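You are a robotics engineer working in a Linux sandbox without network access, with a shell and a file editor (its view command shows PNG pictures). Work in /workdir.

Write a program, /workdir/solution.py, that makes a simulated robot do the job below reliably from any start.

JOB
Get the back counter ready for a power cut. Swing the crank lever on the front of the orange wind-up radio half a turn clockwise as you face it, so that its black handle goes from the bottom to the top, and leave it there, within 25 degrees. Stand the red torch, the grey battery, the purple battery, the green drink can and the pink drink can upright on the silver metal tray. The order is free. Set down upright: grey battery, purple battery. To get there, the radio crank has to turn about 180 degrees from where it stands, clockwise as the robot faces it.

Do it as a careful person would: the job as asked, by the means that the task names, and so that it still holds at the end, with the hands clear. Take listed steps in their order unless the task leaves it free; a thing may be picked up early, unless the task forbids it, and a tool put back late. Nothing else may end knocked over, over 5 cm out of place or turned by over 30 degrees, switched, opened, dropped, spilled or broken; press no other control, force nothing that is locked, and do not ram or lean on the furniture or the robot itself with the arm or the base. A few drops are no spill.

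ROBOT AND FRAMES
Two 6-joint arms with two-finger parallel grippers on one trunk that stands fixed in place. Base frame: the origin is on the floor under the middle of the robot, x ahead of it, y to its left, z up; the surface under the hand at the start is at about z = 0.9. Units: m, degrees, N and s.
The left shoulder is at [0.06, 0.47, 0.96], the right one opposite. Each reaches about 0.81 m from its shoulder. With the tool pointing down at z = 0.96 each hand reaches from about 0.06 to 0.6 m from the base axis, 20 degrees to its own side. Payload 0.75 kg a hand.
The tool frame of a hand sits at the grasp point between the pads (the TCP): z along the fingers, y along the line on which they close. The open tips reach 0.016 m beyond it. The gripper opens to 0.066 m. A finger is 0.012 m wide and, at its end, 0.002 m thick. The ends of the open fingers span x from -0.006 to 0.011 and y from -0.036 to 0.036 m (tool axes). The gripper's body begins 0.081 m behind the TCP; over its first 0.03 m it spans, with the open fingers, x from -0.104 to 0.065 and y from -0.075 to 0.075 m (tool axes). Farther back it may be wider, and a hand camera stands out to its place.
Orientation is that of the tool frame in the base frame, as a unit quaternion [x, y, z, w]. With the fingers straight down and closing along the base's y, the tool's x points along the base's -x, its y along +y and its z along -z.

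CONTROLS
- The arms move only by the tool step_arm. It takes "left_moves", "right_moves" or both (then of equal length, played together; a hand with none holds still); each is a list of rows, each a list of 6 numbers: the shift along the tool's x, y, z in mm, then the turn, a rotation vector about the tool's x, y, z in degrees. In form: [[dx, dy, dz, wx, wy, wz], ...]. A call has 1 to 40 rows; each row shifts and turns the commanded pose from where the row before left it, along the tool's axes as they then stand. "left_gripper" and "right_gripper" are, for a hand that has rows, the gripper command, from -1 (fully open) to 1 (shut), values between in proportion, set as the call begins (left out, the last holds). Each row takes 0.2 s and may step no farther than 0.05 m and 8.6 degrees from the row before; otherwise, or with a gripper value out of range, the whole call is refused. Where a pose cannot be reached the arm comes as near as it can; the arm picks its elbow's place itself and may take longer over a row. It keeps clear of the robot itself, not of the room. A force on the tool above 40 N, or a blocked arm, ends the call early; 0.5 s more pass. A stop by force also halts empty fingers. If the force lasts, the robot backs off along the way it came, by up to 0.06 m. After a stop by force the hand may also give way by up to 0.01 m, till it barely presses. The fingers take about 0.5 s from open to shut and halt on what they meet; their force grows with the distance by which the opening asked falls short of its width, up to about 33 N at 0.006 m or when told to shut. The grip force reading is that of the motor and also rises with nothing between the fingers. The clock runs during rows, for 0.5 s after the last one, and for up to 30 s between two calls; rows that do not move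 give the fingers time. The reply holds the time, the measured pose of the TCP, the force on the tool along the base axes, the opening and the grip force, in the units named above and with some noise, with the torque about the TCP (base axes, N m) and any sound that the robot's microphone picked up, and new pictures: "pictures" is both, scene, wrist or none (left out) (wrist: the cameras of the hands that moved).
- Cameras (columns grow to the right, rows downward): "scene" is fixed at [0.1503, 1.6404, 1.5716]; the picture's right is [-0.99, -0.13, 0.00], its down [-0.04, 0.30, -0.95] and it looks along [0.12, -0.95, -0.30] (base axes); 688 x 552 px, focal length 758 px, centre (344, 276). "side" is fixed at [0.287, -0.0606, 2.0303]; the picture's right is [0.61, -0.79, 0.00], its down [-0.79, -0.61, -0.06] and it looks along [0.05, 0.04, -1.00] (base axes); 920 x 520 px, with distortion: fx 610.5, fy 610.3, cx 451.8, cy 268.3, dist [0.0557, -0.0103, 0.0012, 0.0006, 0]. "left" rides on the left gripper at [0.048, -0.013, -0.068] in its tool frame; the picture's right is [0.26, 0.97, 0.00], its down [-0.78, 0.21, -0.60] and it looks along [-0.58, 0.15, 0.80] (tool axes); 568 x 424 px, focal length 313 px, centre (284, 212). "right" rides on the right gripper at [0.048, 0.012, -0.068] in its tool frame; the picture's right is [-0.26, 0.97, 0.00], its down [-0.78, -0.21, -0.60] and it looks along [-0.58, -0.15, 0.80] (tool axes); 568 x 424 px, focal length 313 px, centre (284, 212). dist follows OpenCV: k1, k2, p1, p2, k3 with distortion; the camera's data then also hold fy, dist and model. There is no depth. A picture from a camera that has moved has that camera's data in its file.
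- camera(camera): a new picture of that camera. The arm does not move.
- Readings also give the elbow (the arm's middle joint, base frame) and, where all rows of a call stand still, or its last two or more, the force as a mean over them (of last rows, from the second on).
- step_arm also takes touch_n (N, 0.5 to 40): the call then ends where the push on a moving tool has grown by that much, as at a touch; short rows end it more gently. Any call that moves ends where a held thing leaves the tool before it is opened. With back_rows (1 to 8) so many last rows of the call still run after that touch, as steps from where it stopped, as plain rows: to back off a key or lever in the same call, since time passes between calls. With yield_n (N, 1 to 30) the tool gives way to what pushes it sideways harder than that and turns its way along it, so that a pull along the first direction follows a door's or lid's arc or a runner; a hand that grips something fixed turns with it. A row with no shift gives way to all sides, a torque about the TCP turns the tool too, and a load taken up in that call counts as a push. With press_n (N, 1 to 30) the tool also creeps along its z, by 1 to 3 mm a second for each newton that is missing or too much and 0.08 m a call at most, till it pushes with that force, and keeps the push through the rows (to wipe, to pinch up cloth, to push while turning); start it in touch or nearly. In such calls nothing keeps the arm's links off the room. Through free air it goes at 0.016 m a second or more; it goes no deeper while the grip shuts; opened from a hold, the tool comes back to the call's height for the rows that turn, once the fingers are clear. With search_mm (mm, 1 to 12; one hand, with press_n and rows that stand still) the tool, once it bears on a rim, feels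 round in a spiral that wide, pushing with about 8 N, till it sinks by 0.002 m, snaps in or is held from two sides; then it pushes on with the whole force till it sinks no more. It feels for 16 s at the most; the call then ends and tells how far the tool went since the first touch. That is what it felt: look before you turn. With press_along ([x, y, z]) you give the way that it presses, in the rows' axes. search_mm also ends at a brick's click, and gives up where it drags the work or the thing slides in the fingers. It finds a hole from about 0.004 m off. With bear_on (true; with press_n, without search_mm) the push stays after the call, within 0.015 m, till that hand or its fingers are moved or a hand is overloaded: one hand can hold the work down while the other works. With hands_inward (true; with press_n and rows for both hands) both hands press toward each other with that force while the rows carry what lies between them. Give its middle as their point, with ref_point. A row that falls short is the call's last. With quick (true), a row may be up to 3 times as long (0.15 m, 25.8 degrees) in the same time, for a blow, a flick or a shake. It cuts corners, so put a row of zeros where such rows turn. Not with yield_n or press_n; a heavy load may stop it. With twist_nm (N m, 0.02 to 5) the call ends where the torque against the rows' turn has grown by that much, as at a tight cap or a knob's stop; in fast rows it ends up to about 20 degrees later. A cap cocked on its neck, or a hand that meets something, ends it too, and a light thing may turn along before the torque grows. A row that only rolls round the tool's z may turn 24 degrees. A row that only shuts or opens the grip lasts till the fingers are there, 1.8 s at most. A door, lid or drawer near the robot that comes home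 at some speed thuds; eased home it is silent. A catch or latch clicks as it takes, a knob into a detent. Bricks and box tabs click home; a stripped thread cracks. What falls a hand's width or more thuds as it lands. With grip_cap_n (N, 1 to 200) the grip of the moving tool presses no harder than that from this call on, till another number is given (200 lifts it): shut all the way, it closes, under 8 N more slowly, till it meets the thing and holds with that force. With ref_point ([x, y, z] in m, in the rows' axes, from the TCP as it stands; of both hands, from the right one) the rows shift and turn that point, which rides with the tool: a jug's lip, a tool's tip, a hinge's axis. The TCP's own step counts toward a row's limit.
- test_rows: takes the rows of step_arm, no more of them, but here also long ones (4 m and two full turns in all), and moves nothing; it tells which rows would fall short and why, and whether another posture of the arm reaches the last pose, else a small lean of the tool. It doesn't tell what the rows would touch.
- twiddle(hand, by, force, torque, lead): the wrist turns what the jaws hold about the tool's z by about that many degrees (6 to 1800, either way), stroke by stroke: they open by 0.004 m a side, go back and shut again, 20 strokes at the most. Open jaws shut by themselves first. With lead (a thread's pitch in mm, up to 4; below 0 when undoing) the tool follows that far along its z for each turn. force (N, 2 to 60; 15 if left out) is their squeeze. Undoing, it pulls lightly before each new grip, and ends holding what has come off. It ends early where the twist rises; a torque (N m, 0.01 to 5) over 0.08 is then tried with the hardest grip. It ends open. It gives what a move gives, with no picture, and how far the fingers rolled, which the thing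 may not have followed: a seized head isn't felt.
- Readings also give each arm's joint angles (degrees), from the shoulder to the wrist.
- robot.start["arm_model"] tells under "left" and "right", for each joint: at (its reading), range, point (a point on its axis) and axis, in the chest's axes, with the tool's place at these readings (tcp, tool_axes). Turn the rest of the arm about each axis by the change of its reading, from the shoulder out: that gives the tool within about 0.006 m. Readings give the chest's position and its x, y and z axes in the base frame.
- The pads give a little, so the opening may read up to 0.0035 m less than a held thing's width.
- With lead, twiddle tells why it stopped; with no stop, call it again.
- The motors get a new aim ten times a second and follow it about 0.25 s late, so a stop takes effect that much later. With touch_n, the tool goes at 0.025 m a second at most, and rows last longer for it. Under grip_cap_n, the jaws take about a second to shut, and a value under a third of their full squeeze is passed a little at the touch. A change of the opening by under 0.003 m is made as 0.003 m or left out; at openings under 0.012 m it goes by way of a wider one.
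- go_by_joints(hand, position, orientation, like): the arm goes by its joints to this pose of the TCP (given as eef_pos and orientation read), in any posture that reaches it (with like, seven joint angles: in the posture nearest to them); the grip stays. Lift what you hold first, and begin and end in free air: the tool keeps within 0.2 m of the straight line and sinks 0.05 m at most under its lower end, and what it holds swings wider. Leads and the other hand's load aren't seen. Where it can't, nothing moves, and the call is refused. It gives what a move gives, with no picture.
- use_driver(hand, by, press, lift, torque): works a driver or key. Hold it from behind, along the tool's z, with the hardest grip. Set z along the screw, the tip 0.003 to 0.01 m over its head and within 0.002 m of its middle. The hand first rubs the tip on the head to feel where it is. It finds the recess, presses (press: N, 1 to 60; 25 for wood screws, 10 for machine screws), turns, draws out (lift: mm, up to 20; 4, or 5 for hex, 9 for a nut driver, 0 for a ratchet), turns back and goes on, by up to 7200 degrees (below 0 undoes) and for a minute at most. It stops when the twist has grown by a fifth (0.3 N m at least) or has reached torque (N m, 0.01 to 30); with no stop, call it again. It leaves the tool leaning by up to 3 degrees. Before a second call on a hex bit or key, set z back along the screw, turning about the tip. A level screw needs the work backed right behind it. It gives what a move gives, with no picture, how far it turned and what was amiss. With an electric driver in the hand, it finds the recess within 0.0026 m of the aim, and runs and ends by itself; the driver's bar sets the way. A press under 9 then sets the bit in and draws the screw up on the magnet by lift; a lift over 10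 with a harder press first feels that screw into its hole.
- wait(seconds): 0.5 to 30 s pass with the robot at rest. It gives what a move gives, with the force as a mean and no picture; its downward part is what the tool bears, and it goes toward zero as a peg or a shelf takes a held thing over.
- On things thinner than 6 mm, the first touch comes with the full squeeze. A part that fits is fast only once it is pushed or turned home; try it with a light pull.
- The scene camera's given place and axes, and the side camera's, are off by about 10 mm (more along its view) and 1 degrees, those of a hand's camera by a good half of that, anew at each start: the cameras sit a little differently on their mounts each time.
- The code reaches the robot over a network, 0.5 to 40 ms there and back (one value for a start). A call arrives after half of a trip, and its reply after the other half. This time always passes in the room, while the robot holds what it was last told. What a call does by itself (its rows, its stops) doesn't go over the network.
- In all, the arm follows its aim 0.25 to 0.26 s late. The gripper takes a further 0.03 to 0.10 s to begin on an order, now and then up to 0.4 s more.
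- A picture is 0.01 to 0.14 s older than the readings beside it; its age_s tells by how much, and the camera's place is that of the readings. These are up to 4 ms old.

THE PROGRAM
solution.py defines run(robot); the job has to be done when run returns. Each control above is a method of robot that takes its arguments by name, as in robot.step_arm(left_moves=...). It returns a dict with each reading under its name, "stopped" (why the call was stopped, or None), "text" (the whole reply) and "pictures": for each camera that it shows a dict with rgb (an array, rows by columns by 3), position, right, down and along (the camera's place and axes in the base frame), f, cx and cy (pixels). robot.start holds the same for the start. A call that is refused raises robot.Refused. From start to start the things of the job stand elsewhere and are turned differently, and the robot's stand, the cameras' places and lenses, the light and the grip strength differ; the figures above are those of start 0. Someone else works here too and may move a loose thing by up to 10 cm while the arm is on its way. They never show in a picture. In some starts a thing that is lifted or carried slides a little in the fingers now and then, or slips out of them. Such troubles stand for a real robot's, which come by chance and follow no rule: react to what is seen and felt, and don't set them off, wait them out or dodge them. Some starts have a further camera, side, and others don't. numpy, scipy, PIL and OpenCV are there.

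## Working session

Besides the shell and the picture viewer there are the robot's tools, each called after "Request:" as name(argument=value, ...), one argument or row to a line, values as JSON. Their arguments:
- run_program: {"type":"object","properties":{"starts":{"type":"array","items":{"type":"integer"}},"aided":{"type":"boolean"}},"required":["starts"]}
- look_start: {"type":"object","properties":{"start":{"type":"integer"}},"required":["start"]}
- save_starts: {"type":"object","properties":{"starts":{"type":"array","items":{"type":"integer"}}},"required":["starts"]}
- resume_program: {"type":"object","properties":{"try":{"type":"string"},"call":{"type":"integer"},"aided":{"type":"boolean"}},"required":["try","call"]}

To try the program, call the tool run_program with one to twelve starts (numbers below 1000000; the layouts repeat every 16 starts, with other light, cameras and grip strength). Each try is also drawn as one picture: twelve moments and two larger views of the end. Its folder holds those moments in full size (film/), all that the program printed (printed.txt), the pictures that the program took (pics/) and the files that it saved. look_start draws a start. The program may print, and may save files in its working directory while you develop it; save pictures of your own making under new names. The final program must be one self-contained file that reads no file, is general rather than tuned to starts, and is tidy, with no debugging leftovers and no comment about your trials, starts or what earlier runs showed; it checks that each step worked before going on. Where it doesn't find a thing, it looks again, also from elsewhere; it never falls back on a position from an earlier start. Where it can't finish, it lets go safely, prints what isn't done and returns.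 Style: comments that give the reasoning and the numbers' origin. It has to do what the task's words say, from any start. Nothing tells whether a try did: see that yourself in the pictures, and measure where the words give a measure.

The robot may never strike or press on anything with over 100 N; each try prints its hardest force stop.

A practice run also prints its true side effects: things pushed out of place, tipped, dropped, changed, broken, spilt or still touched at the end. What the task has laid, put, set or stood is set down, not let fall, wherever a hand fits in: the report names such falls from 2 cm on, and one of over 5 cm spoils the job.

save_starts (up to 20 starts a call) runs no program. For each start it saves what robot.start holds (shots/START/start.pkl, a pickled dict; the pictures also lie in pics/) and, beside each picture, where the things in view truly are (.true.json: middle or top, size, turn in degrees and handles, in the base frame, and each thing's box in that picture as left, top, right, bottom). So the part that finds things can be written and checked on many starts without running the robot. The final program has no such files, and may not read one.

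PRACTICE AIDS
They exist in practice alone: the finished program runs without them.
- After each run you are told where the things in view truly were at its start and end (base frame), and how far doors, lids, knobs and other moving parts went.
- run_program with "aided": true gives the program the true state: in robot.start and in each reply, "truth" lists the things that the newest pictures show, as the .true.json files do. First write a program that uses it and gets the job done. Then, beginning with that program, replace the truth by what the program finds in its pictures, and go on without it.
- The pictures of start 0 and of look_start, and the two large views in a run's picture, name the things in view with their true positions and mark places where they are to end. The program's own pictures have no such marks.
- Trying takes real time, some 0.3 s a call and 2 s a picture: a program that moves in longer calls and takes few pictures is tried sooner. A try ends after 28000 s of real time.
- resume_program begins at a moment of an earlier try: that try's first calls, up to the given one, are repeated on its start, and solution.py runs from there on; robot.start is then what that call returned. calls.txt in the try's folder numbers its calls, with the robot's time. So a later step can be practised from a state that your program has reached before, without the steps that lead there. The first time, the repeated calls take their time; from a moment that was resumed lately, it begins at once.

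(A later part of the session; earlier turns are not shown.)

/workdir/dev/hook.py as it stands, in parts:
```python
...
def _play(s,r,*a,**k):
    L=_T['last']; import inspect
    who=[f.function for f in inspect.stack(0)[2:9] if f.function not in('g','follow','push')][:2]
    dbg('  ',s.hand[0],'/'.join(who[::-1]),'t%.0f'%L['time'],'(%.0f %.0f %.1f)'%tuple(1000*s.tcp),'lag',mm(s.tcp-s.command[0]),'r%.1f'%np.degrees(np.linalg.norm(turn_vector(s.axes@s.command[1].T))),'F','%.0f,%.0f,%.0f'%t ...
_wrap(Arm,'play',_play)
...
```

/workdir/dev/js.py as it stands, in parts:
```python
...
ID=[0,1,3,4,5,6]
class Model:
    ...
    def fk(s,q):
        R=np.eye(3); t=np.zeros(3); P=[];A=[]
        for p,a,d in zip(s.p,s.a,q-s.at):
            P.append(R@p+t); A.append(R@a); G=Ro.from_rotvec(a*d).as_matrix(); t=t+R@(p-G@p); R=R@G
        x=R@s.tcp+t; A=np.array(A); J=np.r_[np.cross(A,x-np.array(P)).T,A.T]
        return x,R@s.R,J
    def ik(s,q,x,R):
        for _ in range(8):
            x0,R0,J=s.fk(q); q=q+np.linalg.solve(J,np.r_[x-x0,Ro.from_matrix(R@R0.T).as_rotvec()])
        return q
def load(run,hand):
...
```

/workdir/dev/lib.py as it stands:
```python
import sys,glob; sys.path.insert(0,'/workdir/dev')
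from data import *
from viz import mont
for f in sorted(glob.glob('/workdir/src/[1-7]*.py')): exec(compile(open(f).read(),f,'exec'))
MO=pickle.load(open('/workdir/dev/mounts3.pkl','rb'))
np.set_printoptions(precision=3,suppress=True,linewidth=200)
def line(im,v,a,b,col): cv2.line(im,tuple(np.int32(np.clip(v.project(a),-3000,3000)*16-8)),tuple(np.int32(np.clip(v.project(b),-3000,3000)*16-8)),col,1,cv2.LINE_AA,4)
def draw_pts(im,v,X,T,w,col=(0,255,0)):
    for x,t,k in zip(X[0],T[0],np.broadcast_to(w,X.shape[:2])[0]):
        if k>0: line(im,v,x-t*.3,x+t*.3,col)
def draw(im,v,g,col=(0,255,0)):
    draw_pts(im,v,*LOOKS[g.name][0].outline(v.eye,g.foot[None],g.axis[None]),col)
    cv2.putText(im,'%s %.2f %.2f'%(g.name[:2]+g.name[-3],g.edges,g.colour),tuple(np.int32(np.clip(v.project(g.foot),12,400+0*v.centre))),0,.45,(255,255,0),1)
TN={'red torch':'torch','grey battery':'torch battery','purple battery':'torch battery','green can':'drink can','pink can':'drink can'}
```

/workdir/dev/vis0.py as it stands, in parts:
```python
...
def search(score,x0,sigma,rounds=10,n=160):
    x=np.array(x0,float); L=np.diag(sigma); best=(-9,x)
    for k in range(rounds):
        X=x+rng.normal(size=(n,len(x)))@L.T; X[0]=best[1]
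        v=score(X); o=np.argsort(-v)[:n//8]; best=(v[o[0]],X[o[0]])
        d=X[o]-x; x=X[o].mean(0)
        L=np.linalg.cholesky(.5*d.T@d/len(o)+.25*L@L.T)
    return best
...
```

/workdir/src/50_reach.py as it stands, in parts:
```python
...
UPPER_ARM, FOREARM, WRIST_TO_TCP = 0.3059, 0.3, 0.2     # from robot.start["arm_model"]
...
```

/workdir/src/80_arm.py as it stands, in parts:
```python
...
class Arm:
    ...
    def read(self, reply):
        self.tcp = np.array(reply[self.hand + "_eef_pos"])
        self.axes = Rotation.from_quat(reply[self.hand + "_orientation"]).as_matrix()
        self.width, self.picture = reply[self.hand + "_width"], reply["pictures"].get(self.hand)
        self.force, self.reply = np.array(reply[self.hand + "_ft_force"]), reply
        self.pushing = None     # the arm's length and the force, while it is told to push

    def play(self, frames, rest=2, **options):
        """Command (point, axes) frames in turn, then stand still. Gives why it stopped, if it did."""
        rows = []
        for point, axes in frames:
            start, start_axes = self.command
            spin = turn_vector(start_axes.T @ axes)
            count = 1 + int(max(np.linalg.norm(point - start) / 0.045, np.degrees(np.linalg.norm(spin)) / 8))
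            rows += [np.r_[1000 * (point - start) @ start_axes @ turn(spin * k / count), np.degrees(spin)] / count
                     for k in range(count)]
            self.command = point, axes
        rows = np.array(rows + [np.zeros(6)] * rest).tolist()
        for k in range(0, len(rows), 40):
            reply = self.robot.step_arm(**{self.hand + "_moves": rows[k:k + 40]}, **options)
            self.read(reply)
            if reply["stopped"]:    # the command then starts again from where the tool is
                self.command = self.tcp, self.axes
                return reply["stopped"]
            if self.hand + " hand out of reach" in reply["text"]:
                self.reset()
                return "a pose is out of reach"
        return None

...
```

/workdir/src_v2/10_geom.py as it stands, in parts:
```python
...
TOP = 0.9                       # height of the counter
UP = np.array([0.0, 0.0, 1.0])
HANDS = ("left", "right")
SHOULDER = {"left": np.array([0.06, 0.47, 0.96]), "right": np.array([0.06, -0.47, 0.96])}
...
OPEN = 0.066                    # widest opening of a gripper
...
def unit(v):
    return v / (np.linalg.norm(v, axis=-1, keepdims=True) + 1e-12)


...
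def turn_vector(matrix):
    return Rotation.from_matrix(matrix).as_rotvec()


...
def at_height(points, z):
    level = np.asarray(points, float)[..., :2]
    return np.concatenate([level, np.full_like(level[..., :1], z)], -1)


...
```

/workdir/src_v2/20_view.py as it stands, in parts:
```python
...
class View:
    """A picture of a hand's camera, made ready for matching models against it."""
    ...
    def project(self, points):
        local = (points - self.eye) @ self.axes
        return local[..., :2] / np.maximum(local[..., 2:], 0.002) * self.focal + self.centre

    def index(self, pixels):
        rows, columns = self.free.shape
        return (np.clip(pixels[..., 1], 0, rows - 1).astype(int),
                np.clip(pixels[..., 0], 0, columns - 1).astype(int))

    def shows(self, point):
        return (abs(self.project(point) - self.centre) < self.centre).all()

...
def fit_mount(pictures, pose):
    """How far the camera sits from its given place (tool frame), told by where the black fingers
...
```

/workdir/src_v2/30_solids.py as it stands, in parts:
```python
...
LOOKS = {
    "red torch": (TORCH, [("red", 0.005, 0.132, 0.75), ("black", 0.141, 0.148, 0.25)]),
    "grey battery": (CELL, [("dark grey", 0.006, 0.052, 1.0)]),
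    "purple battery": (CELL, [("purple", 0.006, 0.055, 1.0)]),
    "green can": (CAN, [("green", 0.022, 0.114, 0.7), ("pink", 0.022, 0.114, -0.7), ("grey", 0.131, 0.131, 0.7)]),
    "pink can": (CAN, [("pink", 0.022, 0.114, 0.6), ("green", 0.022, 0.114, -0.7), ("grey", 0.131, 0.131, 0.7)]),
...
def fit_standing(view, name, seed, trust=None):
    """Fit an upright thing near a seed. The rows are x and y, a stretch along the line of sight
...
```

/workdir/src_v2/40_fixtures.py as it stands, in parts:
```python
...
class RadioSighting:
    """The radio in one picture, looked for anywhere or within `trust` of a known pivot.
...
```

Request:
run_program(
  starts=[37,38],
  aided=true,
)

```text
start 37: the program ran to its end; ended at 124 s after 48 calls; force stops 0; side effects: none; picture: runs/020_start37/film.png
truly, at the start (base frame, m): radio crank middle [0.657, -0.11, 0.961], turned to 0.0 degrees (shut 0.0, open 360.0); torch battery middle [0.504, -0.434, 0.93], turned 68.0 degrees; baking tray middle [0.443, -0.106, 0.909], turned -68.0 degrees; torch middle [0.416, -0.398, 0.975], turned -16.0 degrees; torch battery middle [0.688, -0.394, 0.93], turned -2.0 degrees; drink can middle [0.445, 0.176, 0.967], turned -4.0 degrees; drink can middle [0.482, 0.272, 0.967], turned -169.0 degrees; wind-up radio power switch middle [0.67, 0.0, 1.035], turned to 0.0 degrees (shut 0.0, open 90.0); pod key middle [0.674, 0.18, 0.904], turned -72.0 degrees
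truly, at the end (base frame, m): radio crank middle [0.657, -0.11, 0.961], turned to 0.0 degrees (shut 0.0, open 360.0); torch battery middle [0.504, -0.434, 0.93], turned 68.0 degrees; baking tray middle [0.443, -0.106, 0.909], turned -68.0 degrees; torch middle [0.416, -0.398, 0.975], turned -16.0 degrees; torch battery middle [0.688, -0.394, 0.93], turned -2.0 degrees; drink can middle [0.445, 0.176, 0.967], turned -4.0 degrees; drink can middle [0.482, 0.272, 0.967], turned -169.0 degrees
truly, parts that move: radio crank turns from 0 (shut) to 360 (open) degrees: 0 at the start, 0 to 0 on the way, 0 at the end; wind-up radio power switch turns from 0 (shut) to 90 (open) degrees: 0 at the start, 0 to 0 on the way, 0 at the end; petty cash box lid turns from 0 (shut) to 105 (open) degrees: -0 at the start, -0 to -0 on the way, -0 at the end
left 35 0.13 1.07 0 0.83 foot (9.0 -4.3 0.9) place (7.5 -15.5 -4.1) axis [-1.2 -9.3]
left 35 0.13 1.13 0 1.06 foot (11.0 11.5 0.7) place (9.2 -10.2 -5.9) axis [-0.8 -9.6]
left 35 0.13 1.19 0 0.90 foot (6.1 24.2 4.3) place (4.7 -4.3 -2.6) axis [-0.4 -8.7]
left 35 0.13 1.07 0 0.87 foot (8.1 -4.0 0.2) place (6.7 -15.3 -4.1) axis [-1.2 -9.3]
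left 35 0.13 1.07 0.05 0.88 foot (-1.1 -3.1 -13.7) place (0.0 -17.1 -5.9) axis [ 0.7 -9.5]
left 35 0.13 1.07 -0.05 0.67 foot (22.9 -3.4 -2.0) place (25.6 -12.5 -3.9) axis [ 2.2 -7.4]
left 35 0.09 1.07 0 0.96 foot (8.5 -1.3 0.7) place (6.8 -12.7 -4.1) axis [-1.3 -9.3]
left 35 0.19 1.07 0 0.74 foot (9.2 -6.9 -0.1) place (8.0 -19.0 -5.0) axis [-1.  -9.8]
right 35 0.13 1.07 0 1.18 foot (1.3 8.4 -1.4) place (1.4 9.7 -1.2) axis [0.1 0.9]
right 35 0.13 1.13 0 1.16 foot (2.2 8.3 -2.8) place (3.8 11.1 -1.2) axis [0.7 1.2]
right 35 0.13 1.19 0 1.05 foot (2.1 7.1 -2.7) place (2.0 12.1 -2.7) axis [-0.   1.5]
right 35 0.13 1.07 0 1.16 foot (1.1 8.4 -1.4) place (1.4 10.0 -0.8) axis [0.3 1.2]
right 35 0.13 1.07 0.05 1.14 foot (3.0 5.4 -3.3) place (4.8 7.3 -1.5) axis [1.3 1.3]
right 35 0.13 1.07 -0.05 1.14 foot (2.7 10.1 -0.7) place (3.3 11.8 1.6) axis [0.5 1.3]
right 35 0.09 1.07 0 1.17 foot (0.7 5.1 -0.6) place (0.9 6.7 -0.3) axis [0.2 1.2]
right 35 0.19 1.07 0 1.13 foot (2.8 14.6 -3.1) place (3.5 16.0 -1.1) axis [0.5 1. ]
calls 49 time 123.6 cpu 33

start 38: the program ran to its end; ended at 130 s after 48 calls; force stops 0; side effects: none; picture: runs/020_start38/film.png
truly, at the start (base frame, m): radio crank middle [0.657, 0.09, 0.961], turned to 0.0 degrees (shut 0.0, open 360.0); torch battery middle [0.436, -0.276, 0.93], turned 2.0 degrees; baking tray middle [0.387, 0.072, 0.909], turned -77.0 degrees; torch middle [0.285, -0.231, 0.975], turned 58.0 degrees; torch battery middle [0.562, -0.21, 0.93], turned -134.0 degrees; drink can middle [0.324, 0.351, 0.967], turned -179.0 degrees; drink can middle [0.375, 0.442, 0.967], turned 24.0 degrees; pod key middle [0.535, 0.38, 0.904], turned -72.0 degrees; wind-up radio power switch middle [0.67, 0.2, 1.035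], turned to 0.0 degrees (shut 0.0, open 90.0); pod key middle [0.536, 0.436, 0.904], turned -78.0 degrees
truly, at the end (base frame, m): radio crank middle [0.657, 0.09, 0.961], turned to 0.0 degrees (shut 0.0, open 360.0); torch battery middle [0.436, -0.276, 0.93], turned 2.0 degrees; baking tray middle [0.387, 0.072, 0.909], turned -77.0 degrees; torch middle [0.285, -0.231, 0.975], turned 58.0 degrees; torch battery middle [0.562, -0.21, 0.93], turned -134.0 degrees; drink can middle [0.324, 0.351, 0.967], turned -179.0 degrees; drink can middle [0.375, 0.442, 0.967], turned 24.0 degrees
truly, parts that move: radio crank turns from 0 (shut) to 360 (open) degrees: 0 at the start, 0 to 0 on the way, 0 at the end; wind-up radio power switch turns from 0 (shut) to 90 (open) degrees: 0 at the start, 0 to 0 on the way, 0 at the end
left 35 0.13 1.07 0 1.13 foot (8.3 6.8 7.2) place (6.0 10.9 1.7) axis [-2.   3.5]
left 35 0.13 1.13 0 1.20 foot (10.4 2.8 5.9) place (6.5 10.8 0.5) axis [-1.7  3.6]
left 35 0.13 1.19 0 1.09 foot (14.8 -0.8 5.1) place (1.5 10.9 -7.2) axis [-4.   3.6]
left 35 0.13 1.07 0 1.13 foot (8.8 6.7 7.1) place (7.3 10.8 3.1) axis [-1.3  3.5]
left 35 0.13 1.07 0.05 1.05 foot (17.3 9.4 4.4) place (18.1 11.4 4.6) axis [0.7 1.7]
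left 35 0.13 1.07 -0.05 1.12 foot (2.5 0.7 2.3) place (0.5 6.7 1.1) axis [-1.6  4.8]
left 35 0.09 1.07 0 1.23 foot (8.1 3.7 6.3) place (6.3 8.0 2.6) axis [-1.5  3.7]
left 35 0.19 1.07 0 1.01 foot (11.0 12.8 7.7) place (8.7 16.6 0.7) axis [-1.9  3.2]
right 35 0.13 1.07 0 1.15 foot (-1.0 -5.1 -7.9) place (2.9 -3.5 -1.8) axis [2.7 1.1]
right 35 0.13 1.13 0 1.16 foot (-3.0 -6.8 -8.9) place (2.7 -4.0 -3.6) axis [2.4 1.2]
right 35 0.13 1.19 0 1.07 foot (-5.2 -8.3 -8.9) place (-1.5 -3.8 -6.5) axis [1.  1.3]
right 35 0.13 1.07 0 1.14 foot (-1.4 -5.2 -8.2) place (2.5 -3.8 -2.1) axis [2.7 0.9]
right 35 0.13 1.07 0.05 1.14 foot (1.9 -11.6 -2.2) place (3.9 -9.2 -0.5) axis [1.5 1.8]
right 35 0.13 1.07 -0.05 1.08 foot (-3.0 2.3 -8.0) place (0.5 2.3 -2.5) axis [2.5 0. ]
right 35 0.09 1.07 0 1.15 foot (-1.9 -5.1 -5.9) place (1.1 -3.7 -2.2) axis [2.3 1.1]
right 35 0.19 1.07 0 1.10 foot (0.2 -2.3 -12.2) place (5.3 -0.7 -0.7) axis [3.5 1.1]
calls 49 time 129.8 cpu 32
```

```bash
cd /workdir && cat dev/data.py | head -40; cat > dev/g2.py <<'E'
# all sightings of runs 019 with the truth as the seed -> dev/sight.pkl
from lib import *
import lib,sys,os
lib.TILT_ERROR=0.08
out=[]
for d in sys.argv[2:]:
    L=pickle.load(open(d+'/log.pkl','rb')); mount={}
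    for hand in HANDS:
        sh=[r for n,k,r in L if hand in r['pictures']][:4]; r=sh[-1]
        q,m=fit_mount([x['pictures'][hand] for x in sh],(np.array(r[hand+'_eef_pos']),Rotation.from_quat(r[hand+'_orientation']).as_matrix())); mount[hand]=m
    T0=L[0][2]['truth']; n=0
    for i,(nm,kw,r) in enumerate(L):
        if d.endswith('39') and i>100 or d.endswith('37') and i>240: break
        for hand in HANDS:
            if hand not in r['pictures']: continue
            pose=(np.array(r[hand+'_eef_pos']),Rotation.from_quat(r[hand+'_orientation']).as_matrix())
            v=View(r['pictures'][hand],pose,r[hand+'_width'],mount[hand]); base=dict(run=d,i=i,hand=hand,tcp=pose[0],axes=pose[1],q=np.array(r[hand+'_joint angles']),F=np.array(r[hand+'_ft_force']))
            for t in r.get('truth',[]):
                c=np.array(t['centre'])
                if t['name']=='radio crank' and v.shows(np.array(t['pivot'])) and np.linalg.norm(t['pivot']-v.eye)<.6:
                    keep={}
                    o=lib.radio_outline
                    def spy(view,pivot,axes,angle): keep['p']=pivot[0]; keep['a']=axes[0]; return o(view,pivot,axes,angle)
                    lib.radio_outline=spy; g=RadioSighting(v,np.array(t['pivot']),.03); lib.radio_outline=o
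                    out.append(dict(base,name='radio',score=g.score,true=np.array(t['pivot']),foot=keep['p'],R=keep['a'].T,rng=np.linalg.norm(keep['p']-v.eye)))
                names=[k for k in TN if TN[k]==t['name']]
                if names and not t['tilt'] and v.shows(c+.03*UP) and np.linalg.norm(c-v.eye)<.45:
                    g=max((fit_standing(v,k,at_height(c,TOP),.02) for k in names),key=lambda g:g.score)
                    out.append(dict(base,name=g.name,score=g.score,seen=g.seen,true=c-UP*LOOKS[g.name][0].height/2,foot=g.foot,axis=g.axis,rng=g.range))
    print(d,len(out),flush=True)
pickle.dump(out,open(sys.argv[1],'wb'))
E
export OMP_NUM_THREADS=1 OPENBLAS_NUM_THREADS=1; cd dev; (timeout 560 python g2.py sightA.pkl ../runs/019_start3[2-5] & timeout 560 python g2.py sightB.pkl ../runs/019_start3[6-9]; wait); python - <<'E'
import pickle,pprint
L=pickle.load(open('/workdir/runs/020_start37/log.pkl','rb')); pprint.pprint(L[0][2]['arm_model']['left'],width=200)
E
```

```text
import glob,pickle,numpy as np
from scipy.spatial.transform import Rotation as Rot
def runs(pat='00[56]'):
    for f in sorted(glob.glob(f'/workdir/runs/{pat}_*/log.pkl'),key=lambda f:int(f.split('start')[1].split('/')[0])):
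        yield int(f.split('start')[1].split('/')[0]),pickle.load(open(f,'rb'))
def pose(d,h): return np.array(d[h+'_eef_pos']),Rot.from_quat(d[h+'_orientation']).as_matrix()
../runs/019_start36 71
../runs/019_start32 92
../runs/019_start37 149
../runs/019_start33 181
../runs/019_start38 232
../runs/019_start34 255
../runs/019_start39 252
../runs/019_start35 340
{'at': [61.46, 29.88, 0.0, 36.05, 0.06, 114.91, 61.41],
 'axis': [[0.0, 0.0, -1.0], [0.8785, 0.4777, 0.0], [0.0, 0.0, 0.0], [0.8785, 0.4777, 0.0], [-0.4362, 0.8021, -0.4078], [0.8787, 0.4773, -0.001], [0.0078, -0.0124, 0.9999]],
 'point': [[0.06, 0.47, -0.048], [0.06, 0.47, 0.0], [0.06, 0.47, 0.0], [0.1561, 0.2933, 0.2304], [0.2433, 0.1329, 0.312], [0.2869, 0.0527, 0.3528], [0.2861, 0.054, 0.2481]],
 'range': [[-175.0, 175.0], [-104.0, 70.0], [0.0, 0.0], [2.0, 178.0], [-175.0, 175.0], [-105.0, 126.0], [-175.0, 175.0]],
 'slides': [False, False, False, False, False, False, False],
 'tcp': [0.2854, 0.0552, 0.1531],
 'tool_axes': [[-1.0, 0.0005, 0.007], [0.0006, 0.9999, 0.0124], [-0.007, 0.0124, -0.9999]]}
```

```bash
cd /workdir/dev && cat > g3.py <<'E'
from lib import *
S=pickle.load(open('sightA.pkl','rb'))+pickle.load(open('sightB.pkl','rb'))
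def jax(s):
    q=np.radians(s['q']); sh=SHOULDER[s['hand']]
    # azimuth of the arm plane: q0=0 -> +x, positive -> -y
    out=np.array([np.cos(q[0]),-np.sin(q[0]),0]); side=np.cross(UP,out)
    elbow=sh+UPPER_ARM*(np.sin(q[1])*out+np.cos(q[1])*UP); z=s['axes'][:,2]; wrist=s['tcp']-.2*z; f=unit(wrist-elbow)
    b=unit(np.cross(f,z))
    return out,side,[(sh,UP),(sh,side),(elbow,side),(wrist,f),(wrist,b),(wrist,z)]
def basis(s,model):
    out,side,J=jax(s)
    if model=='polar': return np.array([out,side,UP]).T
    if model=='tool': return s['axes']
    if model=='wrist': return np.array([a for p,a in J[3:]]).T
    if model=='joint': return np.array([a for p,a in J]).T
    if model=='both': return np.c_[np.array([a for p,a in J]).T,s['axes']*.3]
    if model=='none': return np.zeros((3,1))
def obs(s):
    # rotation that takes read axes to true axes
    if s['name']=='radio': return np.eye(3),turn_vector(s['R'].T)
    return np.eye(3)[:2],np.cross(s['axis'],UP)[:2]
good=[s for s in S if (s['score']>.5 if s['name']=='radio' else s['score']>.85 and s['seen']>.55)]
print(len(good),len(S))
if __name__=='__main__':
  for model in ('none','polar','tool','wrist','joint','both'):
    res={'thing':[],'radio':[]}
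    for key in sorted({(s['run'],s['hand']) for s in good}):
        G=[s for s in good if (s['run'],s['hand'])==key]
        for s in G:
            P=[p for p in G if p['i']<s['i']]
            if len(P)<3 or s['rng']>.3: continue
            A=np.vstack([obs(p)[0]@basis(p,model) for p in P]); y=np.concatenate([obs(p)[1] for p in P])
            x=np.linalg.solve(A.T@A+np.eye(A.shape[1])*(1.2/2.5)**2,A.T@y)
            r=np.degrees(obs(s)[1]-obs(s)[0]@basis(s,model)@x); out,side,_=jax(s)
            r=np.r_[r,0][:3]; res['radio' if s['name']=='radio' else 'thing'].append([r@out,r@side,r[2]])
    print(model,*[(k,len(v),np.sqrt((np.array(v)**2).mean(0)).round(2)) for k,v in res.items()])
  # full fit with positions
  for key in sorted({(s['run'],s['hand']) for s in good}):
    G=[s for s in good if (s['run'],s['hand'])==key]; A=[];y=[];kind=[]
    for s in G:
        out,side,J=jax(s); H,o=obs(s); Jw=np.array([a for p,a in J]).T
        A.append(H@np.c_[Jw,s['axes']]/.02); y.append(o/.02); kind+=[0]*len(o)
        h=0 if s['name']=='radio' else .07; f=s['foot']+h*s.get('axis',UP); t=s['true']+h*UP
        Jv=np.array([np.cross(a,f-p) for p,a in J]+[np.cross(a,f-s['tcp']) for a in s['axes'].T]).T
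        A.append(Jv/(.015*s['rng']+.001)); y.append((t-f)/(.015*s['rng']+.001)); kind+=[1]*3
    A=np.vstack(A);y=np.concatenate(y);kind=np.array(kind); R=np.diag([1/.07**2]*6+[1/.012**2]*3); w=np.ones(len(y))
    for _ in range(5): x=np.linalg.solve(A.T@(w[:,None]*A)+R,A.T@(w*y)); r=y-A@x; w=1/(1+(r/2)**2)
    print(key[0][-2:],key[1][0],len(G),np.degrees(x).round(1),'res %.2f %.2f'%(np.median(abs(r[kind==0]))*1.48,np.median(abs(r[kind==1]))*1.48))
E
OMP_NUM_THREADS=1 python g3.py
```

```text
361 592
none ('thing', 123, array([2.53, 1.78, 0.  ])) ('radio', 44, array([3.4 , 2.64, 1.93]))
polar ('thing', 123, array([1.32, 1.31, 0.  ])) ('radio', 44, array([1.92, 1.63, 1.48]))
tool ('thing', 123, array([1.11, 0.79, 0.  ])) ('radio', 44, array([1.45, 1.1 , 1.07]))
wrist ('thing', 123, array([1.04, 0.8 , 0.  ])) ('radio', 44, array([1.14, 0.92, 0.83]))
joint ('thing', 123, array([1.06, 0.79, 0.  ])) ('radio', 44, array([1.07, 0.91, 1.09]))
both ('thing', 123, array([0.97, 0.77, 0.  ])) ('radio', 44, array([1.01, 0.89, 1.08]))
32 l 26 [-0.2 -1.8  2.  -1.5 -2.2 -4.5 -0.2  0.2 -0.1] res 0.71 0.73
32 r 32 [-0.9 -1.1  0.9  1.7 -0.   0.8 -1.6 -0.4  0. ] res 0.52 0.83
33 l 14 [-0.4 -0.7  0.5  0.8  0.3  2.5  0.4  0.   0.1] res 0.57 0.53
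33 r 42 [-0.9 -1.3  1.1  1.4 -0.7 -2.4 -0.4  0.8 -0.1] res 0.71 0.41
34 l 13 [-0.4 -1.6  1.3 -0.2 -1.5 -2.6 -0.1  0.3 -0.1] res 0.60 0.48
34 r 30 [-0.4 -0.2  0.1  1.1  0.4 -4.4  0.2  1.  -0.1] res 0.53 0.43
35 l 24 [-0.4 -1.4  1.5 -0.1 -1.7 -4.7 -0.3  0.4 -0.1] res 0.84 0.75
35 r 30 [-0.7 -0.6  0.6  0.6  0.4 -0.5 -0.2  0.8 -0. ] res 0.55 0.63
36 l 25 [-0.8 -0.1  0.1  1.9  0.5 -2.7 -0.3 -0.  -0.1] res 0.92 0.42
36 r 17 [ 0.1  0.5 -0.2 -0.   1.2  0.7  0.1  0.4  0. ] res 0.52 0.45
37 l 12 [ 1.5 -0.5 -0.6 -5.4  2.3 -6.3 -0.1 -0.2 -0.2] res 1.11 0.38
37 r 30 [ 0.6 -0.5  0.4 -1.  -0.4  4.5  0.7  0.5  0.1] res 0.74 0.52
38 l 23 [ 0.2  0.3 -0.2  0.2  1.6  5.2 -0.1  0.2  0.2] res 1.01 0.46
38 r 27 [-0.3 -0.9  0.9  0.7 -0.8  0.8 -0.1 -0.9  0. ] res 0.49 0.79
39 l 12 [-0.4  0.6 -0.2  1.2  1.3  2.3 -0.5  0.5  0.1] res 0.48 0.45
39 r 4 [ 0.  -0.5  0.7 -1.4  2.6 -2.9 -0.5  0.4 -0.1] res 0.54 0.85
```

```bash
cd /workdir && cat dev/js.py; grep -h -A1 -E "rise/shift|carry" runs/019_start3[2-68]/trace.txt | grep -E "carry" | cut -c1-130 | head -50
```

```text
import pickle,numpy as np
from scipy.spatial.transform import Rotation as Ro
np.set_printoptions(precision=2,suppress=True,linewidth=200)
ID=[0,1,3,4,5,6]
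class Model:
    def __init__(s,m):
        s.at=np.radians(m['at'])[ID]; s.p=np.array(m['point'])[ID]+[0,0,.96]; s.a=np.array(m['axis'])[ID]; s.a/=np.linalg.norm(s.a,axis=1)[:,None]
        s.tcp=np.array(m['tcp'])+[0,0,.96]; s.R=Ro.from_matrix(np.array(m['tool_axes']).T).as_matrix()
    def fk(s,q):
        R=np.eye(3); t=np.zeros(3); P=[];A=[]
        for p,a,d in zip(s.p,s.a,q-s.at):
            P.append(R@p+t); A.append(R@a); G=Ro.from_rotvec(a*d).as_matrix(); t=t+R@(p-G@p); R=R@G
        x=R@s.tcp+t; A=np.array(A); J=np.r_[np.cross(A,x-np.array(P)).T,A.T]
        return x,R@s.R,J
    def ik(s,q,x,R):
        for _ in range(8):
            x0,R0,J=s.fk(q); q=q+np.linalg.solve(J,np.r_[x-x0,Ro.from_matrix(R@R0.T).as_rotvec()])
        return q
def load(run,hand):
    L=pickle.load(open(f'runs/{run}/log.pkl','rb')); M=Model(L[0][2]['arm_model'][hand]); out=[]
    get=lambda r:(np.array(r[hand+'_eef_pos']),Ro.from_quat(r[hand+'_orientation']).as_matrix())
    cx,cR=get(L[0][2])
    for k,(name,kw,r) in enumerate(L[1:],2):
        rows=kw.get(hand+'_moves')
        if not rows: continue
        for row in rows: cx=cx+cR@np.array(row[:3])/1000; cR=cR@Ro.from_rotvec(np.radians(row[3:])).as_matrix()
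        x,R=get(r); q=np.radians(r[hand+'_joint angles'])[ID]; x0,R0,J=M.fk(q)
        qc=M.ik(q,x0+cx-x,cR@R.T@R0); W=np.r_[r[hand+'_ft_force'],r[hand+'_wrist_torque']]
        out.append(dict(k=k,q=q,dq=qc-q,tau=-J.T@W,W=W,J=J,stopped=r['stopped'],width=r[hand+'_width'],x=x,R=R,fkerr=x0-x,rows=len(rows)))
        if r['stopped']: cx,cR=x,R
    return out
if __name__=='__main__':
    for run,hand in(('015_start13','left'),('015_start2','right'),('015_start11','right')):
        D=[d for d in load(run,hand) if not d['stopped']]
        dq=np.array([d['dq'] for d in D]); tau=np.array([d['tau'] for d in D]); print(run,len(D),'fkerr',np.abs([d['fkerr'] for d in D]).max(0)*1000)
        for j in range(6):
            A=np.c_[dq[:,j],np.ones(len(D))]; c=np.linalg.lstsq(A,tau[:,j],rcond=None)[0]
            free=np.array([d['width']>.035 for d in D])
            print('  j',j,'k %.0f off %.2f res %.2f'%(*c,np.std(tau[:,j]-A@c)),'dq range',np.degrees([dq[:,j].min(),dq[:,j].max()]),'tau free',np.percentile(tau[free,j],[5,95]),'tau all',np.percentile(tau[:,j],[0,100]))
[132]    r stand_on_tray/carry t312 (435 3 988.1) lag (-0.9 -1.9 4.0) r0.3 F -4,-7,1 w32.1 g18
[161]    l stand_on_tray/carry t373 (517 91 1037.7) lag (0.7 4.2 -8.6) r1.0 F 3,0,4 w57.0 g20
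[189]    r stand_on_tray/carry t431 (494 -66 1065.6) lag (3.1 1.2 -18.0) r2.4 F 17,16,4 w50.8 g18
[215]    r stand_on_tray/carry t477 (387 -86 998.0) lag (-1.7 -3.8 0.9) r0.5 F -11,-13,-5 w32.1 g18
[245]    l stand_on_tray/carry t532 (424 138 1033.5) lag (-0.4 4.9 -13.3) r1.4 F -12,12,-9 w57.2 g19
[102]    l stand_on_tray/carry t233 (496 -40 1053.0) lag (1.1 3.1 -12.0) r1.7 F -17,20,-8 w56.2 g18
[131]    r stand_on_tray/carry t292 (561 -141 1081.4) lag (-1.5 -2.1 -1.0) r0.3 F -17,-9,-8 w51.0 g18
[157]    r stand_on_tray/carry t338 (468 -148 994.4) lag (-1.3 -3.8 0.1) r0.4 F -13,-10,-5 w32.0 g18
[184]    r stand_on_tray/carry t386 (380 -182 987.0) lag (3.0 -0.9 -9.3) r1.5 F 14,9,-2 w32.0 g18
[213]    l stand_on_tray/carry t444 (373 -80 1044.2) lag (1.5 2.6 -11.9) r1.6 F -13,26,-11 w56.2 g18
[102]    r stand_on_tray/carry t230 (408 -130 991.7) lag (2.7 -0.3 -13.7) r1.6 F 12,11,-3 w32.0 g21
[130]    r stand_on_tray/carry t280 (434 -226 1085.8) lag (-2.2 -2.8 0.1) r0.5 F -11,-8,-9 w51.1 g21
[160]    l stand_on_tray/carry t335 (442 -34 1036.7) lag (1.7 2.7 -8.3) r0.9 F -7,11,-2 w56.9 g20
[188]    r stand_on_tray/carry t397 (338 -221 998.9) lag (0.7 0.5 -3.9) r1.0 F 5,5,-2 w32.0 g21
[216]    l stand_on_tray/carry t450 (340 -28 1042.4) lag (-1.3 5.7 -11.3) r0.9 F -6,16,-7 w56.9 g21
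[115]    r stand_on_tray/carry t280 (460 -1 1089.2) lag (-1.0 -2.9 1.2) r0.6 F -16,-18,-11 w50.8 g19
[143]    l stand_on_tray/carry t337 (539 91 1044.1) lag (0.1 4.4 -3.7) r0.6 F -20,13,-10 w57.2 g20
[170]    r stand_on_tray/carry t393 (324 37 995.9) lag (-1.2 -2.7 2.0) r0.4 F -8,-19,-7 w31.8 g19
[197]    r stand_on_tray/carry t443 (376 -53 1001.4) lag (-0.3 -2.6 2.1) r0.8 F -8,-10,-2 w32.0 g18
[224]    l stand_on_tray/carry t501 (409 96 1043.3) lag (-0.6 4.2 -2.8) r0.3 F -11,14,-10 w57.2 g19
[104]    l stand_on_tray/carry t246 (515 112 1073.1) lag (-0.5 -2.1 -14.7) r1.6 F -5,4,-7 w50.4 g18
[134]    r stand_on_tray/carry t304 (501 11 1000.5) lag (0.2 -4.5 -0.6) r0.4 F -17,-20,-6 w31.6 g19
[164]    l stand_on_tray/carry t370 (491 239 1039.3) lag (-1.7 2.5 -4.6) r0.7 F -12,9,-9 w56.8 g20
[192]    r stand_on_tray/carry t427 (425 61 992.6) lag (0.7 -4.3 -0.0) r0.2 F -12,-22,-7 w32.0 g19
[221]    l stand_on_tray/carry t487 (399 189 1045.8) lag (-2.2 1.0 -3.3) r0.3 F -9,8,-8 w57.2 g20
[106]    l stand_on_tray/carry t249 (419 65 1043.5) lag (-1.1 3.9 -2.3) r0.7 F -13,15,-10 w57.2 g18
[132]    r stand_on_tray/carry t306 (327 32 995.0) lag (1.7 -0.2 3.7) r0.8 F 4,4,6 w32.0 g18
[158]    r stand_on_tray/carry t351 (488 -51 997.6) lag (-0.2 -2.0 0.9) r0.7 F -16,-16,-7 w32.4 g18
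[187]    r stand_on_tray/carry t404 (382 -51 1077.9) lag (-1.7 -3.5 1.3) r0.5 F -6,-10,-3 w50.8 g18
[216]    l stand_on_tray/carry t467 (332 131 1038.1) lag (2.1 -0.7 -12.8) r2.0 F 12,-14,0 w56.3 g18
```

```bash
cd /workdir && cat > dev/js7.py <<'E'
import sys; sys.path.insert(0,'dev')
from js import *
# play-operator fit: per joint, lag limits when moving up / down
def load2(run,hand):
    L=pickle.load(open(f'runs/{run}/log.pkl','rb')); M=Model(L[0][2]['arm_model'][hand]); out=[]
    T={int(l[1:l.index(']')]):l for l in open(f'runs/{run}/trace.txt') if ' lag ' in l}
    get=lambda r:(np.array(r[hand+'_eef_pos']),Ro.from_quat(r[hand+'_orientation']).as_matrix())
    cx,cR=get(L[0][2])
    for k,(name,kw,r) in enumerate(L[1:],2):
        rows=kw.get(hand+'_moves')
        if not rows: continue
        path=[(cx,cR)]
        for row in rows: cx=cx+cR@np.array(row[:3])/1000; cR=cR@Ro.from_rotvec(np.radians(row[3:])).as_matrix(); path.append((cx,cR))
        if r['stopped'] or 'out of reach' in r['text']: break
        x,R=get(r); q=np.radians(r[hand+'_joint angles'])[ID]; x0,R0,J=M.fk(q); qs=[q]
        for px,pR in path[::-1]: qs.append(M.ik(qs[-1],x0+px-x,pR@R.T@R0))
        out.append(dict(k=k,q=q,qc=np.array(qs[:0:-1]),x=x,R=R,J=J,t=T.get(k,''),w=r[hand+'_width'],g=r[hand+'_finger_force']))
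    return out
if __name__=='__main__':
  ALL={}
  for s in (32,33,34,35,36,38):
    for hand in ('left','right'):
        D=ALL[s,hand]=load2('019_start%d'%s,hand); line=''
        for j in range(6):
            up,dn=[],[]
            for d in D:
                if d['g']>5 or 'wind' in d['t'] or 'fingers' in d['t']: continue
                c=d['qc'][:,j]; lag=np.degrees(d['q'][j]-c[-1])
                if np.degrees(c[-1]-c.min())>4 and c[-1]>c[-8:].max()-1e-3: up.append(lag)
                if np.degrees(c.max()-c[-1])>4 and c[-1]<c[-8:].min()+1e-3: dn.append(lag)
            line+='| %5.2f(%.2f) %5.2f(%.2f) '%(np.median(up),np.std(up),np.median(dn),np.std(dn))
        print(s,hand[0],line)
  pickle.dump(ALL,open('dev/jl.pkl','wb'))
E
OMP_NUM_THREADS=1 python dev/js7.py 2>&1 | grep -v Warn
```

```text
32 l | -0.23(0.89)  0.51(0.74) |  0.11(6.07)  1.99(88.03) |  0.61(165.69)  1.51(12.39) | -1.43(0.78) -1.22(0.29) | -1.03(7.18) -0.84(100.20) |  0.93(0.71)  1.00(0.82) 
32 r | -0.35(0.44) -1.04(0.87) | -1.34(7.36)  1.15(7.71) | -0.40(16.22)  0.82(13.39) |  0.35(0.16)  0.86(0.79) | -0.35(6.77)  0.41(8.00) | -1.31(0.77) -0.42(0.64) 
33 l |  1.47(0.96)  0.46(0.40) | -0.72(6.29)  1.22(0.78) | -0.47(0.13)  0.55(11.03) | -0.99(0.39) -0.79(0.54) | -0.15(5.97)  0.46(0.27) |  0.19(0.49)  0.59(0.47) 
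33 r | -0.23(0.22)  0.02(0.55) | -0.46(0.30)  1.41(0.76) | -0.30(0.23)  0.36(0.31) |  0.30(0.37)  0.41(0.35) | -0.17(0.33)  0.39(0.14) | -0.45(0.37) -0.15(0.38) 
34 l |  0.25(0.71)  0.43(0.51) | -1.20(11.49)  1.22(2.03) |  0.53(2.54)  1.95(19.38) | -0.57(1.05) -0.55(0.00) | -1.24(10.40) -0.61(1.31) |  0.26(0.50) -0.23(0.97) 
34 r |  0.10(0.56) -0.16(0.70) | -0.48(0.26)  1.35(0.70) | -0.36(0.38)  0.43(0.31) | -0.30(0.69)  0.15(0.32) | -0.26(0.29)  0.34(0.29) |  0.08(0.59)  0.37(0.52) 
35 l | -0.46(0.56) -0.82(1.22) | -0.57(0.99)  1.59(1.29) |  0.01(1.53)  1.19(1.42) |  0.07(0.61)  0.44(0.54) | -1.02(0.86) -1.07(0.39) | -0.03(0.91) -0.30(0.83) 
35 r | -0.75(0.36) -0.48(0.92) | -1.42(0.84)  0.35(1.44) |  0.38(1.32)  1.75(0.95) |  0.62(0.97)  0.52(0.58) | -0.89(0.66) -0.93(0.65) | -0.63(0.67) -0.30(0.78) 
36 l | -0.03(0.31) -0.27(0.60) | -0.27(0.30)  1.72(0.62) | -0.39(0.30)  0.34(0.34) | -0.16(0.39)  0.23(0.33) | -0.18(0.29)  0.21(0.32) | -0.18(0.39)  0.17(0.40) 
36 r | -0.80(0.26) -0.64(1.03) | -1.23(2.39) -0.21(2.46) | -0.06(3.47)  1.04(4.21) |  0.14(0.38)  0.32(0.35) | -0.42(2.26) -0.34(1.74) | -0.25(0.34) -0.35(0.43) 
38 l | -0.32(0.17) -0.37(0.97) | -0.58(0.26)  1.30(0.82) | -0.43(0.20)  0.42(0.24) |  0.30(0.25)  0.57(0.45) | -0.16(0.30)  0.20(0.25) | -0.66(0.35) -0.10(0.46) 
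38 r | -0.14(0.22) -0.61(0.91) | -1.40(28.54)  0.69(0.85) |  0.20(0.45)  1.34(49.34) |  0.73(0.78)  0.02(0.19) | -1.25(24.88) -0.39(0.27) | -0.92(0.82) -0.46(0.59) 
```

```bash
cd /workdir/dev && cat > g4.py <<'E'
from lib import *
S=pickle.load(open('sightA.pkl','rb'))+pickle.load(open('sightB.pkl','rb'))
Ls={}; rows=[]
for name in LOOKS:
    G=[s for s in S if s['name']==name and s['score']>.85 and s['seen']>.97]
    def el(s): 
        eye=s['tcp']+s['axes']@[.048,0,-.068]; return (eye[2]-.95)/s['rng']+s['rng']*1.5
    G.sort(key=el); seen={}; ims=[]
    for s in G:
        if seen.get(s['run'],0)>=1: continue
        seen[s['run']]=1
        if s['run'] not in Ls: Ls[s['run']]=pickle.load(open(s['run']+'/log.pkl','rb'))
        r=Ls[s['run']][s['i']][2]; v=View(r['pictures'][s['hand']],(s['tcp'],s['axes']),OPEN,np.zeros(3))
        so=LOOKS[name][0]; ax=s['axis']; side=unit(np.cross(ax,v.eye-s['foot'])); H=so.height
        u,w=np.meshgrid(np.linspace(-.35,.35,150)*H,np.linspace(1.3,-.25,330)*H)
        p=v.project(s['foot']+u[...,None]*side+w[...,None]*ax).astype(np.float32)
        ims.append(cv2.remap(v.rgb,p[...,0],p[...,1],cv2.INTER_CUBIC))
    ims+=[np.zeros_like(ims[0])]*8; rows.append(np.hstack(ims[:7]))
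im=np.vstack([np.hstack([rows[0][:,:600],rows[1]]),np.hstack([rows[2][:,:600],rows[3]]),np.hstack([rows[2][:,450:],rows[4]])])
cv2.imwrite('../view/a.png',im[...,::-1])
E
OMP_NUM_THREADS=1 python g4.py
```

```text
(no output)
```

View /workdir/view/a.png

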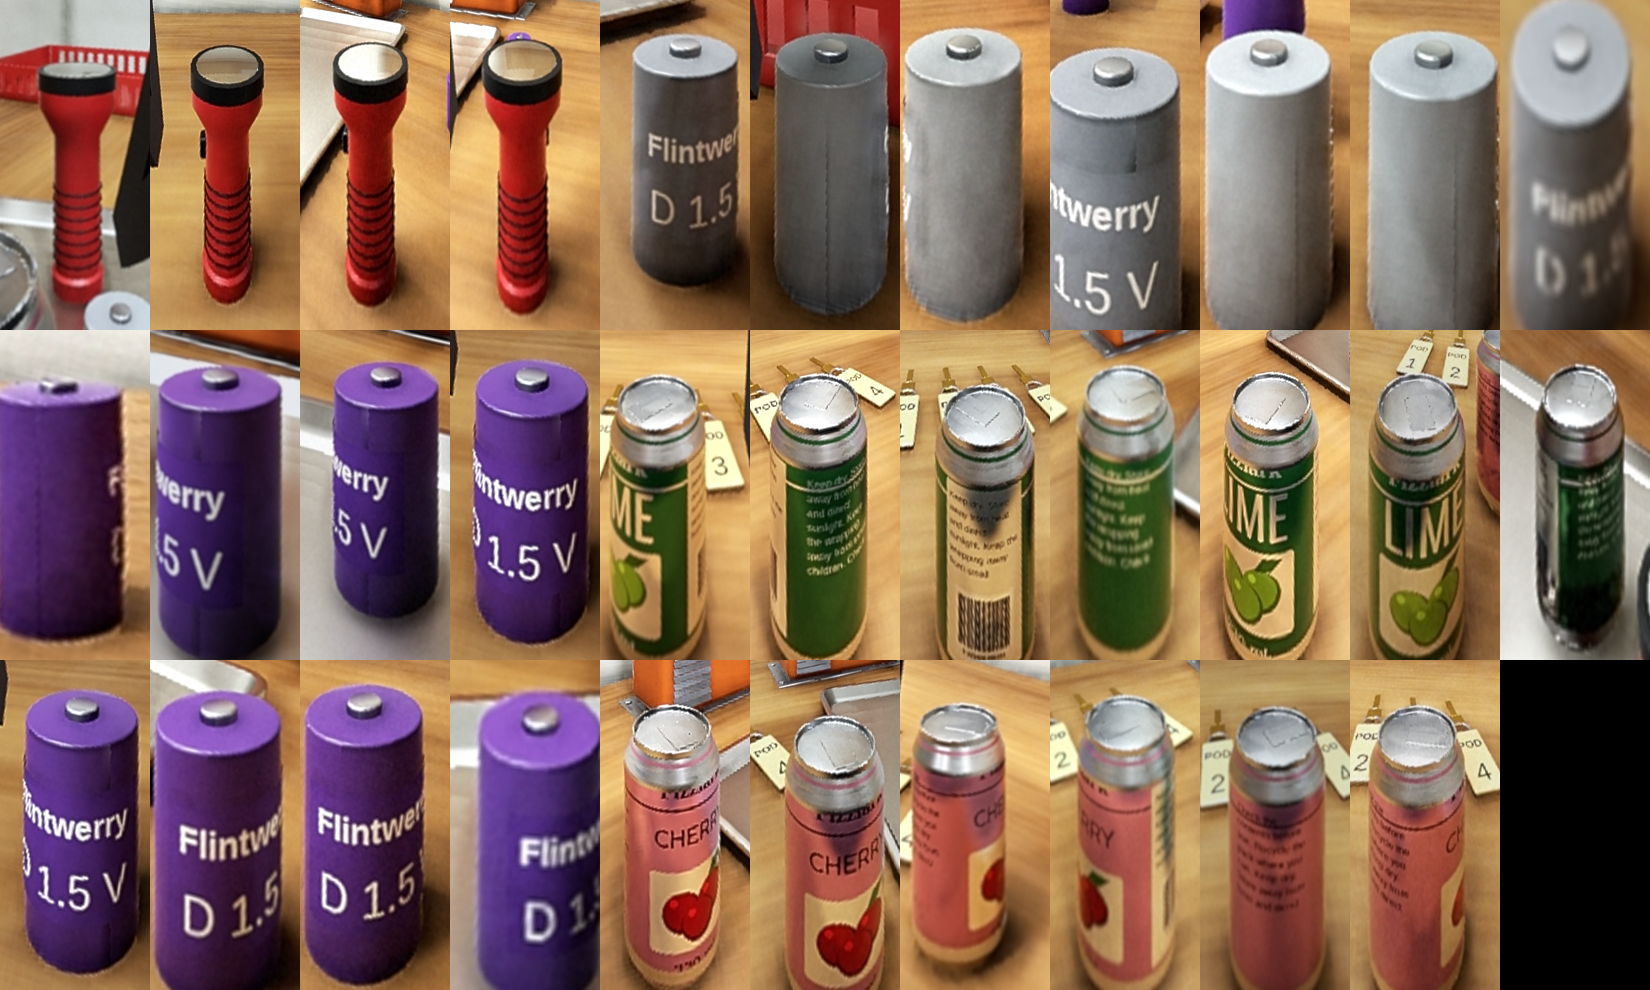

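```bash
cd /workdir && python - <<'E'
import re,glob
for f in sorted(glob.glob('runs/019_*/trace.txt')):
    T=open(f).read().split('\n')
    for k,l in enumerate(T):
        if 'hover check' in l:
            name=next(re.search(r"\['(.*?)'",T[j])[1] for j in range(k,0,-1) if 'PLAN' in T[j])
            g=next(T[j] for j in range(k,0,-1) if 'pick/fingers' in T[j]); gz=float(re.search(r'\(\S+ \S+ (\S+)\)',g)[1])
            j=next((j for j in range(k,min(len(T),k+25)) if 'set_down/fingers' in T[j]),None)
            sz=float(re.search(r'\(\S+ \S+ (\S+)\)',T[j-1])[1]) if j else 0
            print(f[14:16],name,l[l.index('check')+6:],'grasp z',gz,'set-grasp-4 %.1f'%(sz-gz-4),g.split()[-2],j and T[j-1].split()[-2])
E
```

```text
32 grey br 1.07 seen 0.65 side (1.5) ahead (0.3) up (0.9) grasp z 937.3 set-grasp-4 -1.1 w32.1 w32.1
32 green l 0.76 seen 0.37 side (4.7) ahead (-3.1) up (1.5) grasp z 992.1 set-grasp-4 -3.7 w57.0 w57.0
32 red tor 0.39 seen 0.32 side (-0.0) ahead (3.3) up (1.0) grasp z 1033.0 set-grasp-4 -0.2 w50.8 w50.8
32 purpler 1.06 seen 0.63 side (0.2) ahead (-0.9) up (-0.3) grasp z 939.8 set-grasp-4 -2.7 w32.1 w32.1
32 pink cl 0.68 seen 0.44 side (-0.6) ahead (1.1) up (1.7) grasp z 988.8 set-grasp-4 -0.5 w57.2 w57.2
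33 pink cl 0.66 seen 0.38 side (-3.5) ahead (-1.0) up (1.7) grasp z 992.7 set-grasp-4 1.5 w56.2 w56.2
33 red tor 0.76 seen 0.42 side (2.3) ahead (0.2) up (0.7) grasp z 1034.6 set-grasp-4 -1.4 w51.0 w51.0
33 grey br 0.99 seen 0.72 side (0.9) ahead (1.4) up (-0.4) grasp z 938.9 set-grasp-4 -0.8 w32.0 w32.0
33 purpler 1.12 seen 0.70 side (-0.2) ahead (0.5) up (0.5) grasp z 936.0 set-grasp-4 0.2 w32.0 w32.2
33 green l 0.80 seen 0.42 side (-2.4) ahead (-3.3) up (-0.7) grasp z 997.4 set-grasp-4 -2.9 w56.2 w56.2
34 purpler 1.25 seen 0.79 side (1.7) ahead (-0.3) up (-0.7) grasp z 941.4 set-grasp-4 0.6 w32.0 w32.0
34 red tor 0.88 seen 0.46 side (3.9) ahead (-0.5) up (-0.9) grasp z 1039.5 set-grasp-4 0.3 w51.1 w51.1
34 green l 0.96 seen 0.45 side (1.8) ahead (-0.1) up (1.3) grasp z 990.0 set-grasp-4 -1.5 w56.9 w56.9
34 grey br 0.70 seen 0.79 side (2.2) ahead (-0.8) up (-1.3) grasp z 945.0 set-grasp-4 -0.6 w32.0 w32.0
34 pink cl 0.83 seen 0.42 side (1.1) ahead (-0.7) up (1.2) grasp z 994.1 set-grasp-4 -0.8 w56.9 w56.9
35 red tor 0.85 seen 0.44 side (0.2) ahead (-0.2) up (-1.1) grasp z 1037.0 set-grasp-4 -0.5 w50.8 w50.8
35 pink cl 0.85 seen 0.44 side (1.6) ahead (-0.6) up (0.5) grasp z 990.6 set-grasp-4 0.0 w57.2 w57.2
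35 grey br 0.99 seen 0.76 side (-0.2) ahead (-1.2) up (-1.3) grasp z 941.4 set-grasp-4 -1.5 w31.8 w31.8
35 purpler 1.33 seen 0.74 side (-0.1) ahead (-0.7) up (-0.6) grasp z 940.1 set-grasp-4 -1.4 w32.0 w32.0
35 green l 1.00 seen 0.60 side (1.3) ahead (-0.5) up (1.2) grasp z 989.6 set-grasp-4 -0.3 w57.2 w57.2
36 red tol 0.53 seen 0.28 side (-0.4) ahead (0.8) up (-0.6) grasp z 1040.2 set-grasp-4 -5.6 w50.4 w50.4
36 purpler 1.17 seen 0.63 side (-1.3) ahead (0.4) up (-0.4) grasp z 942.8 set-grasp-4 2.2 w31.6 w31.6
36 green l 0.98 seen 0.53 side (2.0) ahead (-1.1) up (0.8) grasp z 994.1 set-grasp-4 1.5 w56.8 w56.8
36 grey br 1.05 seen 0.63 side (-1.5) ahead (1.4) up (-0.2) grasp z 944.8 set-grasp-4 2.4 w32.0 w32.0
36 pink cl 0.90 seen 0.51 side (2.3) ahead (-1.1) up (-0.0) grasp z 995.9 set-grasp-4 -0.7 w57.2 w57.2
37 purpler 1.04 seen 0.63 side (-2.1) ahead (-0.8) up (-0.7) grasp z 941.9 set-grasp-4 -2.1 w31.7 w31.7
37 green l 0.72 seen 0.41 side (6.2) ahead (5.0) up (-6.0) grasp z 1006.8 set-grasp-4 6.8 w57.0 w55.0
37 red tor 0.80 seen 0.43 side (-4.1) ahead (-0.6) up (1.4) grasp z 1033.7 set-grasp-4 1.1 w51.2 w50.9
37 grey br 1.21 seen 0.76 side (-2.3) ahead (0.4) up (-0.5) grasp z 940.9 set-grasp-4 2.7 w31.7 w31.7
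37 pink cl 0.51 seen 0.41 side (-1.4) ahead (0.4) up (0.3) grasp z 986.7 set-grasp-4 -990.7 w57.6 None
38 green l 0.83 seen 0.48 side (0.8) ahead (1.1) up (-0.3) grasp z 997.7 set-grasp-4 3.2 w57.2 w57.2
38 grey br 1.31 seen 0.79 side (-2.8) ahead (-0.9) up (1.0) grasp z 937.6 set-grasp-4 -1.0 w32.0 w32.0
38 purpler 1.28 seen 0.83 side (-0.4) ahead (0.9) up (1.6) grasp z 934.5 set-grasp-4 -0.3 w32.4 w32.4
38 red tor 0.93 seen 0.49 side (0.1) ahead (0.2) up (2.9) grasp z 1028.7 set-grasp-4 -0.5 w50.8 w50.8
38 pink cl 0.98 seen 0.46 side (-3.0) ahead (-2.2) up (-1.7) grasp z 999.2 set-grasp-4 2.2 w56.4 w56.3
```

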